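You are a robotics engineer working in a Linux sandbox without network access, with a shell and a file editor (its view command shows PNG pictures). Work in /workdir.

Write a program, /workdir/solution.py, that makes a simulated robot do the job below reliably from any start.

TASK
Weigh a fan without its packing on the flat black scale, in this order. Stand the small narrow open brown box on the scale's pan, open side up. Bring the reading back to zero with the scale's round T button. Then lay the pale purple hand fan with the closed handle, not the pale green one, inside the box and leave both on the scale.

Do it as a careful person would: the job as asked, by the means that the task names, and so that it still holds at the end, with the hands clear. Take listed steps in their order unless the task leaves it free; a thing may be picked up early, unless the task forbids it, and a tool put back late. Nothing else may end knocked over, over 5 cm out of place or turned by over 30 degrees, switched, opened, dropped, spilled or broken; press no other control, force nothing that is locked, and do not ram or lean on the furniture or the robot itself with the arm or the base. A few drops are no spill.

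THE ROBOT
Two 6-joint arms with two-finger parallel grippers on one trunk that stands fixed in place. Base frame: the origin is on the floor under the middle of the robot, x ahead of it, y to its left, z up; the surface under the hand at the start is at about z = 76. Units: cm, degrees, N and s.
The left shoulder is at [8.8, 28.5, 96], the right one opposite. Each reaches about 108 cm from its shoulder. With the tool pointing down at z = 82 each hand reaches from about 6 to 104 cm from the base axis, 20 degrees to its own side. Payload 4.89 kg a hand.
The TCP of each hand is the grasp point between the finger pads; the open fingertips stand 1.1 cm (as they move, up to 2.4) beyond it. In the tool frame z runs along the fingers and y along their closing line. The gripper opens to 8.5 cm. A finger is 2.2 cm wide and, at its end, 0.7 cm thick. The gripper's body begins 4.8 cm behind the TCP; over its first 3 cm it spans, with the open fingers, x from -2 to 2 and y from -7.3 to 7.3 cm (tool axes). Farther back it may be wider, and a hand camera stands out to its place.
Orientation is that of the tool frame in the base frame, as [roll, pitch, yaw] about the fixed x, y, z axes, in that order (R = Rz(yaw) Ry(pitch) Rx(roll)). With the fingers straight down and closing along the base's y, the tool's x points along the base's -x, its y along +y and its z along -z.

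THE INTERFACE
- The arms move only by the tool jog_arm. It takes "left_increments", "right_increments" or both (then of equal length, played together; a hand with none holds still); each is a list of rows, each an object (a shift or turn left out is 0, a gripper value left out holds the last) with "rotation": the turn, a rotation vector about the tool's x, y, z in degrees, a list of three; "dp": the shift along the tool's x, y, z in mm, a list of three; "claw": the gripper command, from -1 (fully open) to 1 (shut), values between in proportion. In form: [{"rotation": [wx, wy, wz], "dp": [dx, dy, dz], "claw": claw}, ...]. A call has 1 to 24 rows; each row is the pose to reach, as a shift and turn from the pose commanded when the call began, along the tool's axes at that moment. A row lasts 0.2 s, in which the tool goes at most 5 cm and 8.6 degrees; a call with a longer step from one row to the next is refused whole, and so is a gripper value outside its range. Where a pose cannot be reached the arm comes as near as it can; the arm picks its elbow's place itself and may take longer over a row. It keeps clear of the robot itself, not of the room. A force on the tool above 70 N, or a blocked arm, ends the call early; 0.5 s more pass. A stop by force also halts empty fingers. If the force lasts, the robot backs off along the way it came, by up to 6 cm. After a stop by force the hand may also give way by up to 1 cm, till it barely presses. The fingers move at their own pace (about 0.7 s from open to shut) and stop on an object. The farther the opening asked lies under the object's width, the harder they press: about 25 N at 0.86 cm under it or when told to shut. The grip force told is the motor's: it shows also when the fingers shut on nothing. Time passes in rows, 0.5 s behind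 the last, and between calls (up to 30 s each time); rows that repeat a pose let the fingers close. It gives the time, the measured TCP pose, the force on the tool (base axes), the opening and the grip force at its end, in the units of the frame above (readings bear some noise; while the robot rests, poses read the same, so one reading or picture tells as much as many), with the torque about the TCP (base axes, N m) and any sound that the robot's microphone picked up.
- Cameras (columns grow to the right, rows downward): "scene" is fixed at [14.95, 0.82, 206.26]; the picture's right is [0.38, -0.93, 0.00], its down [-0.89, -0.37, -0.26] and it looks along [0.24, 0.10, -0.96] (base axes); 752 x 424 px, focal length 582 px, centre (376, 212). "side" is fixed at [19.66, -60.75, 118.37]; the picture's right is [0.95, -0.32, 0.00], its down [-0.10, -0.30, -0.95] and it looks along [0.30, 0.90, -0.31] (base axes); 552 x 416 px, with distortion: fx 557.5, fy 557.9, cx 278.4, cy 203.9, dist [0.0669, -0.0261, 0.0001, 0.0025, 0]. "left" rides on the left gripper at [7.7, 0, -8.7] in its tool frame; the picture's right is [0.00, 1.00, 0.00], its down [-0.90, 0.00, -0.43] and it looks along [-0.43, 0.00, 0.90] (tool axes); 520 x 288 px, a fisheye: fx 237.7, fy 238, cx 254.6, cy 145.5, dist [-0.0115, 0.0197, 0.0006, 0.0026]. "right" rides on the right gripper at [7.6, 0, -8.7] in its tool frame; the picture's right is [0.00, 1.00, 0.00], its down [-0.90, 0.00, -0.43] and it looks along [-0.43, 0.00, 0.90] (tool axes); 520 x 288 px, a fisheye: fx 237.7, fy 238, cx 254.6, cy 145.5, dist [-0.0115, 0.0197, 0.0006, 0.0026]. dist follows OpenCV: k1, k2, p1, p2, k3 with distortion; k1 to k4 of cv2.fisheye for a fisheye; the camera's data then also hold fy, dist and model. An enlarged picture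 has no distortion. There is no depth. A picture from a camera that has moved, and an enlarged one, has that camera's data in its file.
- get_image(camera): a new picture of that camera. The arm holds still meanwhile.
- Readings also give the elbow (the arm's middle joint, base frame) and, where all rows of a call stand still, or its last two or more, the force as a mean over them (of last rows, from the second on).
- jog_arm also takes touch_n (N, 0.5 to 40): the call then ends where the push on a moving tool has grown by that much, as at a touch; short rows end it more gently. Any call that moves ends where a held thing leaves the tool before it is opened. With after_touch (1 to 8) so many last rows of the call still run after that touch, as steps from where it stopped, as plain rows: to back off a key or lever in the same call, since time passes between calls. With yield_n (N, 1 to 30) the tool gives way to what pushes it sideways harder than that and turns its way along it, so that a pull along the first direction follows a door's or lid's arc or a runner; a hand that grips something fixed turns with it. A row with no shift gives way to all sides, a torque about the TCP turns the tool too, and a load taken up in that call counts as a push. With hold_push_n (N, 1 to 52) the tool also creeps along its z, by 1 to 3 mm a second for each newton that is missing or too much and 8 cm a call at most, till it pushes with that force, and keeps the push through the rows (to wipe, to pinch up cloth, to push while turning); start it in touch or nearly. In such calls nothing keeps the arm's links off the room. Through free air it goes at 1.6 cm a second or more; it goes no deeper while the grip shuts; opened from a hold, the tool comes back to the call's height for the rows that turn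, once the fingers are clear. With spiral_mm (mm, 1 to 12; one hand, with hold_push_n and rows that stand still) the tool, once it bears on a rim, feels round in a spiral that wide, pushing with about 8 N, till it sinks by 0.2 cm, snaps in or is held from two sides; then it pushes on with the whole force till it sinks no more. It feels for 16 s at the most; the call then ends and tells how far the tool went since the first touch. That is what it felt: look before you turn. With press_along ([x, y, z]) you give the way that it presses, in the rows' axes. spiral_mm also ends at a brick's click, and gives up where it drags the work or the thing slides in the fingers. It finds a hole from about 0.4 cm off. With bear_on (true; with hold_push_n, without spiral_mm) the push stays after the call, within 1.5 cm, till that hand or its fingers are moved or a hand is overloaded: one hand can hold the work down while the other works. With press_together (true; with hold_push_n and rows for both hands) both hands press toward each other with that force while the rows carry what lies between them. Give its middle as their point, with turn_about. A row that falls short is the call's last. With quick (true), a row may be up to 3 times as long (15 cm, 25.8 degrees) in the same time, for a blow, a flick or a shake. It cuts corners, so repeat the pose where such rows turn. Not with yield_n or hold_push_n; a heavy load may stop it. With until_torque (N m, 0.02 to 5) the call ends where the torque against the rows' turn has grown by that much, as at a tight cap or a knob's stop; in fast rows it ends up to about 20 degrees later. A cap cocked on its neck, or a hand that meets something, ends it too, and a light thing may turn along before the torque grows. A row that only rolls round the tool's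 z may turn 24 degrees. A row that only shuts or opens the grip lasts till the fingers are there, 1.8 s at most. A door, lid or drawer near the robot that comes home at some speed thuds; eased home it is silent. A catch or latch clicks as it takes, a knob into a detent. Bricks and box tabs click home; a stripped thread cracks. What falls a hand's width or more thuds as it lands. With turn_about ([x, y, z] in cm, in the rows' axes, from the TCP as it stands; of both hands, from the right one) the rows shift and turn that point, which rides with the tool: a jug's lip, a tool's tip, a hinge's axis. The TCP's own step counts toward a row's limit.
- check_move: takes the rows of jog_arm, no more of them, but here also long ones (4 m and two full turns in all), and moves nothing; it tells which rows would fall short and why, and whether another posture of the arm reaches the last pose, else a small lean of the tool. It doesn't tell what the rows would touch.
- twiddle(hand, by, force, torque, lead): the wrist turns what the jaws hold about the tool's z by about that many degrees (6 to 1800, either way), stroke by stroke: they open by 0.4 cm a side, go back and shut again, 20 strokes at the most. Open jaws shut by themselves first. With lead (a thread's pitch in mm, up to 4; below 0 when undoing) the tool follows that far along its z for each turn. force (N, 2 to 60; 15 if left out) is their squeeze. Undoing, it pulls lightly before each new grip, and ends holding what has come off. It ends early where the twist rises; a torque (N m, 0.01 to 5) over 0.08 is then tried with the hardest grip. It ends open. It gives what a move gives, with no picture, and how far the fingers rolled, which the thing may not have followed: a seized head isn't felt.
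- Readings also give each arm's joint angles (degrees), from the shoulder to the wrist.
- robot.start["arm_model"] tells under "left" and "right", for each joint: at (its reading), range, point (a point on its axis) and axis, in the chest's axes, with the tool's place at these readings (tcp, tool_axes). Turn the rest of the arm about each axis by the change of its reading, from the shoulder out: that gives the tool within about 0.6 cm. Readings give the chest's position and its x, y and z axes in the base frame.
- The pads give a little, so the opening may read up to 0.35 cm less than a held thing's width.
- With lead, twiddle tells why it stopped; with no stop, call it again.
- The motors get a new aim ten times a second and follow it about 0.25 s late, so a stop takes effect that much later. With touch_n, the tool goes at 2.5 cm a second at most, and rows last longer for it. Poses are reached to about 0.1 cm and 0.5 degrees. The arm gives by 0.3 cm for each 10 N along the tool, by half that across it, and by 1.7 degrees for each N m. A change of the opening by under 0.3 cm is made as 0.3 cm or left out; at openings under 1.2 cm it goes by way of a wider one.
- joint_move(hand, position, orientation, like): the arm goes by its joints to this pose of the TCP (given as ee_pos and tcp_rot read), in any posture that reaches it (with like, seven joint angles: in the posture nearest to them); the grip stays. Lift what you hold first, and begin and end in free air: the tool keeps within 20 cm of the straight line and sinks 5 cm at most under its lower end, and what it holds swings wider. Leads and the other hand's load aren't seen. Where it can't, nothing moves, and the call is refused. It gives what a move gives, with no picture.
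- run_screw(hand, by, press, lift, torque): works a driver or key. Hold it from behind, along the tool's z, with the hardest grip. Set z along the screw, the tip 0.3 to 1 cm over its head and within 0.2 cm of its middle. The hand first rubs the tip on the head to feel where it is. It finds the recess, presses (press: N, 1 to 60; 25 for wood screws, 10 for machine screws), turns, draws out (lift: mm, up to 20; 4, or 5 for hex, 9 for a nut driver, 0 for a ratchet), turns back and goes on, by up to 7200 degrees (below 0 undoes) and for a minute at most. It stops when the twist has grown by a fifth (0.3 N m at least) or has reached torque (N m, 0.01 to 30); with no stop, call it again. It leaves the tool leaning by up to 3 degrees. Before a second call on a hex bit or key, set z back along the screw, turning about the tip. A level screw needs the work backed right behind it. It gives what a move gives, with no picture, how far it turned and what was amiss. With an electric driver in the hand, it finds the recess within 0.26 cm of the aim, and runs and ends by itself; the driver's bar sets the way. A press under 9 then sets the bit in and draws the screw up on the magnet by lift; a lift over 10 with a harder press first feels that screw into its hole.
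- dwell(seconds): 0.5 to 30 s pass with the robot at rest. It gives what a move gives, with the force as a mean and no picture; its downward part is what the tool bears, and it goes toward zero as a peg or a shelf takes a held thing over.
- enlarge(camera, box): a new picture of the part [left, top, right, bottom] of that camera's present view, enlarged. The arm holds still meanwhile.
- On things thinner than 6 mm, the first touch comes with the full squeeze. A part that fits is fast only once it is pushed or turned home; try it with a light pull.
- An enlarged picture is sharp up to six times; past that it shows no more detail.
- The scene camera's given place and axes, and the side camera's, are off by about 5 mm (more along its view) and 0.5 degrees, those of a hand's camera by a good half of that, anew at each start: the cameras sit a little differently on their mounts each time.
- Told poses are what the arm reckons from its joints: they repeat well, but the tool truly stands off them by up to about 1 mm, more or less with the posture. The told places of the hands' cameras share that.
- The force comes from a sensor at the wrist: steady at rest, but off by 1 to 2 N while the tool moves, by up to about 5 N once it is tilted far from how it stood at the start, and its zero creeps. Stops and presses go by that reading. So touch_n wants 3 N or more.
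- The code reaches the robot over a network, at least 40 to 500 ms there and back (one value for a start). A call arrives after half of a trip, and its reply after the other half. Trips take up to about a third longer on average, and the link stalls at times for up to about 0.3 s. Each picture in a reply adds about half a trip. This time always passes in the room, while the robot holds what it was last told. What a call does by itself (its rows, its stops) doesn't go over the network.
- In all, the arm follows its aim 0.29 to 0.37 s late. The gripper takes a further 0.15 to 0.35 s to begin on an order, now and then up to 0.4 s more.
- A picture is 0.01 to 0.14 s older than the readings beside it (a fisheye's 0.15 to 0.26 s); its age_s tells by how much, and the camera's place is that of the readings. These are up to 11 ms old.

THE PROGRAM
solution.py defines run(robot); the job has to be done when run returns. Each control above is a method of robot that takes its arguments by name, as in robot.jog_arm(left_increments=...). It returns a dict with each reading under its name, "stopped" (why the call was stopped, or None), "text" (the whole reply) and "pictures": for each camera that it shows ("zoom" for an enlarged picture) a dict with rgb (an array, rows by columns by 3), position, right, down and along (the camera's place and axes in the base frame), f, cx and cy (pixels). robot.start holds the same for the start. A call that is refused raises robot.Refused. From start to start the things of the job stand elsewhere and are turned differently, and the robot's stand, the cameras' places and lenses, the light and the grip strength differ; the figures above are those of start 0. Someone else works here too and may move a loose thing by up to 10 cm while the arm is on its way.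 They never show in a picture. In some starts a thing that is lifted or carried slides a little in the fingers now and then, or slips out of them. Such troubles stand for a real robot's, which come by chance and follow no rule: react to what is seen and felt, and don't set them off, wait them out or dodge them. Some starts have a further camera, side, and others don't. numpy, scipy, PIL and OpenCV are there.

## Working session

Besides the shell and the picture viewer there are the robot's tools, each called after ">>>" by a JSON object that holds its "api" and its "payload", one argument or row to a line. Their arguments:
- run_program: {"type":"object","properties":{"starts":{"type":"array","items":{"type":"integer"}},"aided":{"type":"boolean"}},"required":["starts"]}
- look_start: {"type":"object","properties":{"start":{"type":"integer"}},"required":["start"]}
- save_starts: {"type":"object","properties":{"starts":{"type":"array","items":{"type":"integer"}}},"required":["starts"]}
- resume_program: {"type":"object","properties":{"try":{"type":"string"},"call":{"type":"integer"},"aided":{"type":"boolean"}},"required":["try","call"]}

Start 0 reads:
t: 0.0
left_ee_pos: [56.08, 38.66, 100.87]
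left_tcp_rot: [-180.0, 0.0, -180.0]
left_contact_force: [0.0, 0.0, 0.0]
left_ft_torque: [0.0, 0.0, 0.0]
left_finger_gap: 8.52
left_finger_force: 0.0
left_joint angles: [-11.7, 2.1, 0.0, 107.9, 110.0, 90.0, -11.7]
left_elbow: [7.7, 41.62, 138.5]
right_ee_pos: [55.4, -8.37, 102.24]
right_tcp_rot: [-180.0, 0.0, -180.0]
right_contact_force: [0.0, 0.0, 0.0]
right_ft_torque: [0.0, 0.0, 0.0]
right_finger_gap: 8.52
right_finger_force: 0.1
right_joint angles: [21.3, 14.4, 0.0, 91.5, 105.9, 90.0, 21.3]
right_elbow: [15.6, -37.51, 137.19]
chest position: [0.01, -0.0, 96.01]
chest axes: [[1.0, -0.0002, 0.0], [0.0002, 1.0, 0.0], [0.0, 0.0, 1.0]]
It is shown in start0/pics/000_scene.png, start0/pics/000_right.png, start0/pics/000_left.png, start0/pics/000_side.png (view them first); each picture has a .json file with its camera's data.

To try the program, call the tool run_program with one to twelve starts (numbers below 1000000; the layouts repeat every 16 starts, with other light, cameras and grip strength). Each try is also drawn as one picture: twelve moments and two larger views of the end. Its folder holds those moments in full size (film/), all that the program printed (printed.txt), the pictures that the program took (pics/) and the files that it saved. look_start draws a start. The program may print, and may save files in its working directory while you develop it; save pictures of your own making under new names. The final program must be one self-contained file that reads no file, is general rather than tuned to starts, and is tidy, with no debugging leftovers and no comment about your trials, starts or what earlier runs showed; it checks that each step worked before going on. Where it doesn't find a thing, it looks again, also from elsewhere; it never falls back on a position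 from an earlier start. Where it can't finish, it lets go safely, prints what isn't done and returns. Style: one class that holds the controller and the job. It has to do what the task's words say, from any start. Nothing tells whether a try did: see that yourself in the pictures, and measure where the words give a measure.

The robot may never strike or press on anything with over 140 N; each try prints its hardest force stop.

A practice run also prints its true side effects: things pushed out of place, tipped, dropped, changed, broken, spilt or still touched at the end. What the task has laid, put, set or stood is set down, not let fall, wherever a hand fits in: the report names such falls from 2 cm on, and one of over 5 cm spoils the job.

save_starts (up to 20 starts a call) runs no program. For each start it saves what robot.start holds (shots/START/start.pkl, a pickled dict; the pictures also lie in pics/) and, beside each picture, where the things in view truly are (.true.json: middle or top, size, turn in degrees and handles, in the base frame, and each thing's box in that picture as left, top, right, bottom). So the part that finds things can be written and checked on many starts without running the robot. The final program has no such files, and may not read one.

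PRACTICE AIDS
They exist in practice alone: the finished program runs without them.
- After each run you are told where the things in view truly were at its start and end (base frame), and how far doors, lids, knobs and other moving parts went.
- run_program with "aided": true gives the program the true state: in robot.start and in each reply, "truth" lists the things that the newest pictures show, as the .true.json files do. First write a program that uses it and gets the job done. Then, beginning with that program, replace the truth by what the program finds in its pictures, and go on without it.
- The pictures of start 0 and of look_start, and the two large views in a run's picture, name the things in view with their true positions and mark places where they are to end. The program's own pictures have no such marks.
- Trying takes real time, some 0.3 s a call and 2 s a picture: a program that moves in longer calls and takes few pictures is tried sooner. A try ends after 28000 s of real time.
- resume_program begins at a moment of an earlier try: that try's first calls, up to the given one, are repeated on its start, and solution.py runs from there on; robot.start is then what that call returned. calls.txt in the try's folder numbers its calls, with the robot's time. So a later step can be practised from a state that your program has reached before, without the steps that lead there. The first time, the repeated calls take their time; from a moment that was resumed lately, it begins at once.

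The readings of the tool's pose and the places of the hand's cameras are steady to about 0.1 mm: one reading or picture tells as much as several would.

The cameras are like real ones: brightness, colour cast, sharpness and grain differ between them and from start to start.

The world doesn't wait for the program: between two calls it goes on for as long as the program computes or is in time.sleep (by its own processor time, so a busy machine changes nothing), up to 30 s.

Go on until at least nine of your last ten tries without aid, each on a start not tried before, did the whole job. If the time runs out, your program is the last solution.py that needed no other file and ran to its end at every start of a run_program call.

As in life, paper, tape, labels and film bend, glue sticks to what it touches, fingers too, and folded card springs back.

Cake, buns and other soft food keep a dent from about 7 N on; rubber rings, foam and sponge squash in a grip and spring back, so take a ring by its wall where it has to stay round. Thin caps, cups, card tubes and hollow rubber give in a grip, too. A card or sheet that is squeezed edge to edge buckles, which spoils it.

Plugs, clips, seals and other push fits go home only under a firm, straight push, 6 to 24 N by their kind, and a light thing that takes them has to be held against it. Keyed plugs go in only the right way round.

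```bash
cd /workdir && ls -laR . | head -50 && cat start0/pics/*.json; nproc; free -g; python3 -c "import cv2, scipy, numpy; print(cv2.__version__, scipy.__version__, numpy.__version__)"; pip list 2>/dev/null
```

```text
.:
total 16
drwxr-xr-x  4 agent agent 4096 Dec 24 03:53 .
drwxr-xr-x 22 root  root  4096 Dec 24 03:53 ..
drwxr-xr-x  2 agent agent 4096 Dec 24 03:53 pics
drwxr-xr-x  3 agent agent 4096 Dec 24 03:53 start0

./pics:
total 8
drwxr-xr-x 2 agent agent 4096 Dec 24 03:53 .
drwxr-xr-x 4 agent agent 4096 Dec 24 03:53 ..

./start0:
total 12
drwxr-xr-x 3 agent agent 4096 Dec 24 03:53 .
drwxr-xr-x 4 agent agent 4096 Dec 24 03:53 ..
drwxr-xr-x 2 agent agent 4096 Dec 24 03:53 pics

./start0/pics:
total 1224
drwxr-xr-x 2 agent agent   4096 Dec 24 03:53 .
drwxr-xr-x 3 agent agent   4096 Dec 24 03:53 ..
-rw-r--r-- 1 agent agent    270 Jan  1  1970 000_left.json
-rw-r--r-- 1 agent agent 233163 Jan  1  1970 000_left.png
-rw-r--r-- 1 agent agent    270 Jan  1  1970 000_right.json
-rw-r--r-- 1 agent agent 201410 Jan  1  1970 000_right.png
-rw-r--r-- 1 agent agent    195 Jan  1  1970 000_scene.json
-rw-r--r-- 1 agent agent 434545 Jan  1  1970 000_scene.png
-rw-r--r-- 1 agent agent    273 Jan  1  1970 000_side.json
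-rw-r--r-- 1 agent agent 350521 Jan  1  1970 000_side.png
{"position": [48.43, 38.7, 109.59], "right": [0.0002, 1.0, -0.0001], "down": [0.9029, -0.0001, 0.4298], "along": [0.4298, -0.0002, -0.9029], "f": 237.7, "cx": 254.6, "cy": 145.5, "fy": 238.0, "dist": [-0.0115, 0.0197, 0.0006, 0.0026], "model": "fisheye", "age_s": 0.195}{"position": [47.79, -8.34, 111.02], "right": [-0.0001, 1.0, 0.0004], "down": [0.9028, -0.0001, 0.4299], "along": [0.4299, 0.0004, -0.9028], "f": 237.7, "cx": 254.6, "cy": 145.5, "fy": 238.0, "dist": [-0.0115, 0.0197, 0.0006, 0.0026], "model": "fisheye", "age_s": 0.215}{"position": [14.95, 0.82, 206.26], "right": [0.3786, -0.9256, 0.0], "down": [-0.8928, -0.3652, -0.2638], "along": [0.2441, 0.0999, -0.9646], "f": 582.5, "cx": 376.0, "cy": 212.0, "age_s": 0.072}{"position": [19.66, -60.75, 118.37], "right": [0.948, -0.3182, 0.0], "down": [-0.1001, -0.2984, -0.9492], "along": [0.302, 0.8999, -0.3147], "f": 557.5, "cx": 278.4, "cy": 203.9, "fy": 557.9, "dist": [0.0669, -0.0261, 0.0001, 0.0025, 0], "model": "radial", "age_s": 0.097}2
               total        used        free      shared  buff/cache   available
Mem:               3           0           3           0           0           3
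Swap:              0           0           0
4.12.0 1.16.1 2.3.5
```

View /workdir/start0/pics/000_scene.png

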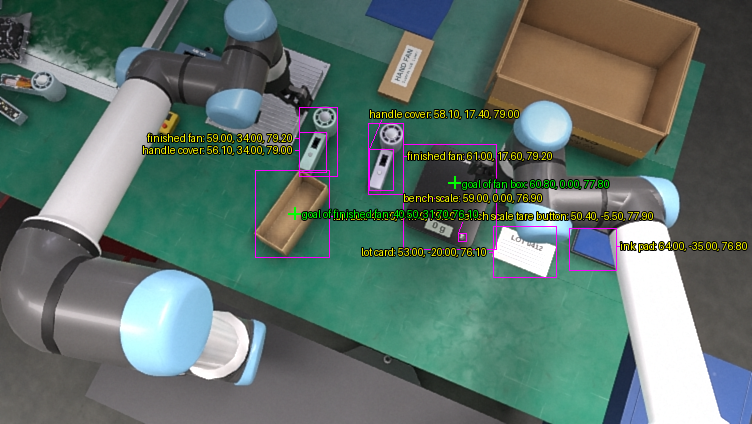

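View /workdir/start0/pics/000_right.png

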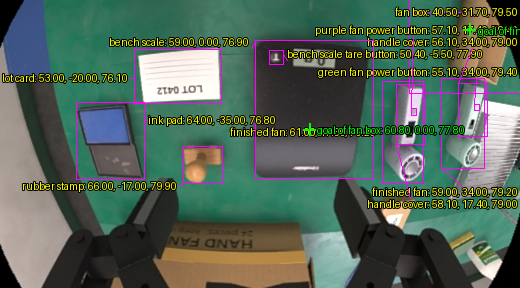

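View /workdir/start0/pics/000_left.png

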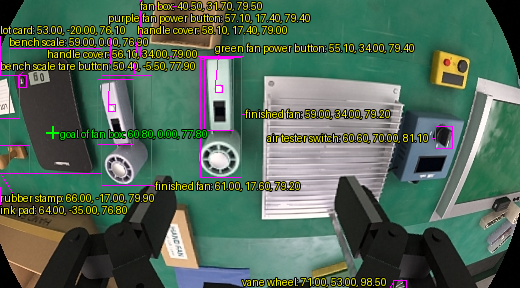

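View /workdir/start0/pics/000_side.png

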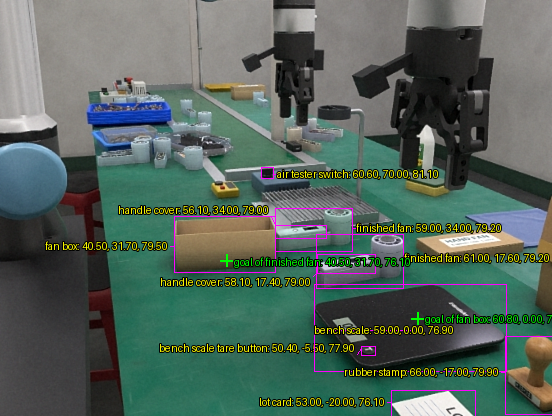

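>>> {"api": "save_starts", "payload": {
  "starts": [0,1,2,3,4,5,6,7,8,9,10,11,12,13,14,15]
}}

```text
shots/0: start.pkl, pics/000_scene.true.json, pics/000_right.true.json, pics/000_left.true.json, pics/000_side.true.json
shots/1: start.pkl, pics/000_scene.true.json, pics/000_right.true.json, pics/000_left.true.json, pics/000_side.true.json
shots/2: start.pkl, pics/000_scene.true.json, pics/000_right.true.json, pics/000_left.true.json, pics/000_side.true.json
shots/3: start.pkl, pics/000_scene.true.json, pics/000_right.true.json, pics/000_left.true.json, pics/000_side.true.json
shots/4: start.pkl, pics/000_scene.true.json, pics/000_right.true.json, pics/000_left.true.json, pics/000_side.true.json
shots/5: start.pkl, pics/000_scene.true.json, pics/000_right.true.json, pics/000_left.true.json, pics/000_side.true.json
shots/6: start.pkl, pics/000_scene.true.json, pics/000_right.true.json, pics/000_left.true.json, pics/000_side.true.json
shots/7: start.pkl, pics/000_scene.true.json, pics/000_right.true.json, pics/000_left.true.json, pics/000_side.true.json
shots/8: start.pkl, pics/000_scene.true.json, pics/000_right.true.json, pics/000_left.true.json, pics/000_side.true.json
shots/9: start.pkl, pics/000_scene.true.json, pics/000_right.true.json, pics/000_left.true.json, pics/000_side.true.json
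shots/10: start.pkl, pics/000_scene.true.json, pics/000_right.true.json, pics/000_left.true.json, pics/000_side.true.json
shots/11: start.pkl, pics/000_scene.true.json, pics/000_right.true.json, pics/000_left.true.json, pics/000_side.true.json
shots/12: start.pkl, pics/000_scene.true.json, pics/000_right.true.json, pics/000_left.true.json, pics/000_side.true.json
shots/13: start.pkl, pics/000_scene.true.json, pics/000_right.true.json, pics/000_left.true.json, pics/000_side.true.json
shots/14: start.pkl, pics/000_scene.true.json, pics/000_right.true.json, pics/000_left.true.json, pics/000_side.true.json
shots/15: start.pkl, pics/000_scene.true.json, pics/000_right.true.json, pics/000_left.true.json, pics/000_side.true.json
```

```bash
cd /workdir && ls shots/0 shots/0/pics; cat shots/0/pics/000_scene.true.json; echo; cat shots/0/pics/000_left.true.json; echo; python3 -c "
import pickle
s=pickle.load(open('shots/0/start.pkl','rb'))
for k,v in s.items():
    if k=='pictures':
        for c,p in v.items(): print(c,{a:(b if a!='rgb' else b.shape) for a,b in p.items()})
    else: print(k,repr(v))
"
```

```text
shots/0:
pics
start.pkl

shots/0/pics:
000_left.json
000_left.png
000_left.true.json
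000_right.json
000_right.png
000_right.true.json
000_scene.json
000_scene.png
000_scene.true.json
000_side.json
000_side.png
000_side.true.json
{"time_s": 0.0, "things": [{"name": "fan box", "centre": [40.5, 31.7, 79.5], "size": [7.4, 17.6, 7.0], "yaw": 80.0, "tilt": 0, "foot_top_z": [76.0, 83.0], "box": [255, 170, 329, 257]}, {"name": "bench scale pan", "top": [60.8, 0.0, 77.8], "size": [14.6, 14.0], "yaw": -90.0}, {"name": "bench scale tare button", "centre": [50.4, -5.5, 77.9], "handles": [[50.4, -5.5, 78.1]], "moves": "slides", "axis": [0.0, 0.0, -1.0], "now": -0.0, "shut_open": [0.0, 0.2], "box": [458, 233, 466, 241]}, {"name": "finished fan", "centre": [61.0, 17.6, 79.2], "size": [15.5, 5.4, 6.4], "yaw": -176.0, "tilt": 0, "foot_top_z": [76.0, 82.4], "box": [368, 123, 403, 194]}, {"name": "fan box", "top": [40.5, 31.7, 76.1], "size": [7.0, 17.2], "yaw": 80.0}, {"name": "vane wheel", "centre": [71.0, 53.0, 98.5], "moves": "turns", "axis": [0.0, 0.0, 1.0], "pivot": [71.0, 53.0, 98.5], "now": 0.0, "shut_open": [0.0, 360.0]}, {"name": "green fan power button", "centre": [55.1, 34.0, 79.4], "handles": [[55.1, 34.0, 79.6]], "moves": "slides", "axis": [0.0, 0.0, -1.0], "now": -0.0, "shut_open": [0.0, 0.1]}, {"name": "handle cover", "centre": [56.1, 34.0, 79.0], "size": [9.8, 2.9, 0.9], "yaw": 180.0, "tilt": 0, "foot_top_z": [78.5, 79.4], "box": [299, 132, 326, 172]}, {"name": "finished fan", "centre": [59.0, 34.0, 79.2], "size": [15.5, 5.4, 6.4], "yaw": 180.0, "tilt": 0, "foot_top_z": [76.0, 82.4], "box": [299, 107, 337, 176]}, {"name": "bench scale", "centre": [59.0, 0.0, 76.9], "size": [17.0, 22.0, 1.8], "yaw": -90.0, "tilt": 0, "foot_top_z": [76.0, 77.8], "box": [403, 144, 496, 249]}, {"name": "rubber stamp", "centre": [66.0, -17.0, 79.9], "size": [6.2, 3.2, 7.8], "yaw":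 -90.0, "tilt": 0, "foot_top_z": [76.0, 83.8], "handles": [[66.0, -17.0, 82.1]]}, {"name": "lot card", "centre": [53.0, -20.0, 76.1], "size": [12.7, 7.6, 0.2], "yaw": -90.0, "tilt": 0, "foot_top_z": [76.0, 76.2], "box": [493, 226, 556, 277]}, {"name": "purple fan power button", "centre": [57.1, 17.4, 79.4], "handles": [[57.1, 17.4, 79.6]], "moves": "slides", "axis": [0.0, 0.0, -1.0], "now": -0.0, "shut_open": [0.0, 0.1]}, {"name": "handle cover", "centre": [58.1, 17.4, 79.0], "size": [9.8, 2.9, 0.9], "yaw": -176.0, "tilt": 0, "foot_top_z": [78.5, 79.4], "box": [369, 149, 393, 190]}, {"name": "air tester switch", "centre": [60.6, 70.0, 81.1], "handles": [[60.6, 70.0, 81.7]], "moves": "turns", "axis": [0.0, 0.0, -1.0], "pivot": [60.6, 70.0, 80.0], "now": 0.0, "shut_open": [0.0, 90.0]}, {"name": "ink pad", "centre": [64.0, -35.0, 76.8], "size": [11.0, 14.4, 1.6], "yaw": -90.0, "tilt": 0, "foot_top_z": [76.0, 77.6], "box": [569, 228, 616, 270]}]}
{"time_s": 0.0, "things": [{"name": "fan box", "centre": [40.5, 31.7, 79.5], "size": [7.4, 17.6, 7.0], "yaw": 80.0, "tilt": 0, "foot_top_z": [76.0, 83.0], "box": [140, -104, 243, 56]}, {"name": "bench scale pan", "top": [60.8, 0.0, 77.8], "size": [14.6, 14.0], "yaw": -90.0}, {"name": "bench scale tare button", "centre": [50.4, -5.5, 77.9], "handles": [[50.4, -5.5, 78.1]], "moves": "slides", "axis": [0.0, 0.0, -1.0], "now": -0.0, "shut_open": [0.0, 0.2], "box": [18, 75, 26, 87]}, {"name": "finished fan", "centre": [61.0, 17.6, 79.2], "size": [15.5, 5.4, 6.4], "yaw": -176.0, "tilt": 0, "foot_top_z": [76.0, 82.4], "box": [101, 75, 151, 185]}, {"name": "fan box", "top": [40.5, 31.7, 76.1], "size": [7.0, 17.2], "yaw": 80.0}, {"name": "vane wheel", "centre": [71.0, 53.0, 98.5], "moves": "turns", "axis": [0.0, 0.0, 1.0], "pivot": [71.0, 53.0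, 98.5], "now": 0.0, "shut_open": [0.0, 360.0], "box": [393, 280, 406, 294]}, {"name": "green fan power button", "centre": [55.1, 34.0, 79.4], "handles": [[55.1, 34.0, 79.6]], "moves": "slides", "axis": [0.0, 0.0, -1.0], "now": -0.0, "shut_open": [0.0, 0.1], "box": [215, 85, 222, 92]}, {"name": "handle cover", "centre": [56.1, 34.0, 79.0], "size": [9.8, 2.9, 0.9], "yaw": 180.0, "tilt": 0, "foot_top_z": [78.5, 79.4], "box": [204, 58, 233, 130]}, {"name": "finished fan", "centre": [59.0, 34.0, 79.2], "size": [15.5, 5.4, 6.4], "yaw": 180.0, "tilt": 0, "foot_top_z": [76.0, 82.4], "box": [200, 57, 241, 177]}, {"name": "bench scale", "centre": [59.0, 0.0, 76.9], "size": [17.0, 22.0, 1.8], "yaw": -90.0, "tilt": 0, "foot_top_z": [76.0, 77.8], "box": [9, 48, 101, 173]}, {"name": "rubber stamp", "centre": [66.0, -17.0, 79.9], "size": [6.2, 3.2, 7.8], "yaw": -90.0, "tilt": 0, "foot_top_z": [76.0, 83.8], "handles": [[66.0, -17.0, 82.1]], "box": [-5, 145, 29, 173]}, {"name": "lot card", "centre": [53.0, -20.0, 76.1], "size": [12.7, 7.6, 0.2], "yaw": -90.0, "tilt": 0, "foot_top_z": [76.0, 76.2], "box": [-21, 75, 19, 118]}, {"name": "purple fan power button", "centre": [57.1, 17.4, 79.4], "handles": [[57.1, 17.4, 79.6]], "moves": "slides", "axis": [0.0, 0.0, -1.0], "now": -0.0, "shut_open": [0.0, 0.1], "box": [108, 104, 115, 111]}, {"name": "handle cover", "centre": [58.1, 17.4, 79.0], "size": [9.8, 2.9, 0.9], "yaw": -176.0, "tilt": 0, "foot_top_z": [78.5, 79.4], "box": [97, 79, 133, 144]}, {"name": "air tester switch", "centre": [60.6, 70.0, 81.1], "handles": [[60.6, 70.0, 81.7]], "moves": "turns", "axis": [0.0, 0.0, -1.0], "pivot": [60.6, 70.0, 80.0], "now": 0.0, "shut_open": [0.0, 90.0], "box": [435, 126, 452, 148]}, {"name": "ink pad", "centre": [64.0, -35.0, 76.8], "size": [11.0,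 14.4, 1.6], "yaw": -90.0, "tilt": 0, "foot_top_z": [76.0, 77.6], "box": [-22, 114, -1, 168]}]}
stopped None
text 't: 0.0\nleft_ee_pos: [56.08, 38.66, 100.87]\nleft_tcp_rot: [-180.0, 0.0, -180.0]\nleft_contact_force: [0.0, 0.0, 0.0]\nleft_ft_torque: [0.0, 0.0, 0.0]\nleft_finger_gap: 8.52\nleft_finger_force: 0.0\nleft_joint angles: [-11.7, 2.1, 0.0, 107.9, 110.0, 90.0, -11.7]\nleft_elbow: [7.7, 41.62, 138.5]\nright_ee_pos: [55.4, -8.37, 102.24]\nright_tcp_rot: [-180.0, 0.0, -180.0]\nright_contact_force: [0.0, 0.0, 0.0]\nright_ft_torque: [0.0, 0.0, 0.0]\nright_finger_gap: 8.52\nright_finger_force: 0.1\nright_joint angles: [21.3, 14.4, 0.0, 91.5, 105.9, 90.0, 21.3]\nright_elbow: [15.6, -37.51, 137.19]\nchest position: [0.01, -0.0, 96.01]\nchest axes: [[1.0, -0.0002, 0.0], [0.0002, 1.0, 0.0], [0.0, 0.0, 1.0]]'
t 0.0
left_ee_pos [56.08, 38.66, 100.87]
left_tcp_rot [-180.0, 0.0, -180.0]
left_contact_force [0.0, 0.0, 0.0]
left_ft_torque [0.0, 0.0, 0.0]
left_finger_gap 8.52
left_finger_force 0.0
left_joint angles [-11.7, 2.1, 0.0, 107.9, 110.0, 90.0, -11.7]
left_elbow [7.7, 41.62, 138.5]
right_ee_pos [55.4, -8.37, 102.24]
right_tcp_rot [-180.0, 0.0, -180.0]
right_contact_force [0.0, 0.0, 0.0]
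right_ft_torque [0.0, 0.0, 0.0]
right_finger_gap 8.52
right_finger_force 0.1
right_joint angles [21.3, 14.4, 0.0, 91.5, 105.9, 90.0, 21.3]
right_elbow [15.6, -37.51, 137.19]
chest position [0.01, -0.0, 96.01]
chest axes [[1.0, -0.0002, 0.0], [0.0002, 1.0, 0.0], [0.0, 0.0, 1.0]]
scene {'position': array([ 14.95,   0.82, 206.26]), 'right': array([ 0.3786, -0.9256,  0.    ]), 'down': array([-0.8928, -0.3652, -0.2638]), 'along': array([ 0.2441,  0.0999, -0.9646]), 'f': 582.5, 'cx': 376.0, 'cy': 212.0, 'age_s': 0.072, 'rgb': (424, 752, 3)}
right {'position': array([ 47.79,  -8.34, 111.02]), 'right': array([-1.e-04,  1.e+00,  4.e-04]), 'down': array([ 9.028e-01, -1.000e-04,  4.299e-01]), 'along': array([ 4.299e-01,  4.000e-04, -9.028e-01]), 'f': 237.7, 'cx': 254.6, 'cy': 145.5, 'fy': 238.0, 'dist': array([-0.0115,  0.0197,  0.0006,  0.0026]), 'model': 'fisheye', 'age_s': 0.215, 'rgb': (288, 520, 3)}
left {'position': array([ 48.43,  38.7 , 109.59]), 'right': array([ 2.e-04,  1.e+00, -1.e-04]), 'down': array([ 9.029e-01, -1.000e-04,  4.298e-01]), 'along': array([ 4.298e-01, -2.000e-04, -9.029e-01]), 'f': 237.7, 'cx': 254.6, 'cy': 145.5, 'fy': 238.0, 'dist': array([-0.0115,  0.0197,  0.0006,  0.0026]), 'model': 'fisheye', 'age_s': 0.195, 'rgb': (288, 520, 3)}
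side {'position': array([ 19.66, -60.75, 118.37]), 'right': array([ 0.948 , -0.3182,  0.    ]), 'down': array([-0.1001, -0.2984, -0.9492]), 'along': array([ 0.302 ,  0.8999, -0.3147]), 'f': 557.5, 'cx': 278.4, 'cy': 203.9, 'fy': 557.9, 'dist': array([ 0.0669, -0.0261,  0.0001,  0.0025,  0.    ]), 'model': 'radial', 'age_s': 0.097, 'rgb': (416, 552, 3)}
arm_model {'left': {'at': [-11.69, 2.08, 0.0, 107.92, 109.99, 89.99, -11.71], 'range': [[-170.0, 170.0], [-95.0, 112.0], [0.0, 0.0], [2.0, 164.0], [-66.0, 273.0], [-170.0, 170.0], [-175.0, 175.0]], 'point': [[6.0, 42.0, 0.0], [8.8, 28.49, 0.0], [8.8, 28.49, 0.0], [7.66, 41.63, 42.47], [43.73, 49.09, 29.06], [46.3, 36.66, 29.06], [56.09, 38.68, 19.06]], 'axis': [[0.0, 0.0, -1.0], [-0.2027, 0.9792, 0.0], [0.0, 0.0, 0.0], [-0.2027, 0.9792, 0.0], [0.2027, -0.9792, 0.0], [0.9792, 0.2027, -0.0003], [0.0002, 0.0002, 1.0]], 'slides': [False, False, False, False, False, False, False], 'tcp': [56.09, 38.68, 4.86], 'tool_axes': [[-1.0, 0.0003, 0.0002], [0.0003, 1.0, -0.0002], [-0.0002, -0.0002, -1.0]]}, 'right': {'at': [21.3, 14.38, 0.0, 91.48, 105.85, 89.99, 21.3], 'range': [[-170.0, 170.0], [-95.0, 112.0], [0.0, 0.0], [2.0, 164.0], [-66.0, 273.0], [-170.0, 170.0], [-175.0, 175.0]], 'point': [[6.0, -42.0, 0.0], [0.99, -29.14, 0.0], [0.99, -29.14, 0.0], [15.58, -37.51, 41.17], [50.71, -23.82, 30.46], [46.1, -11.99, 30.46], [55.41, -8.35, 20.46]], 'axis': [[0.0, 0.0, 1.0], [-0.3632, 0.9317, 0.0], [0.0, 0.0, 0.0], [-0.3632, 0.9317, 0.0], [0.3632, -0.9317, 0.0], [-0.9317, -0.3632, 0.0001], [-0.0001, 0.0001, -1.0]], 'slides': [False, False, False, False, False, False, False], 'tcp': [55.41, -8.35, 6.25], 'tool_axes': [[-1.0, 0.0001, 0.0001], [0.0001, 1.0, 0.0001], [-0.0001, 0.0001, -1.0]]}}
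```

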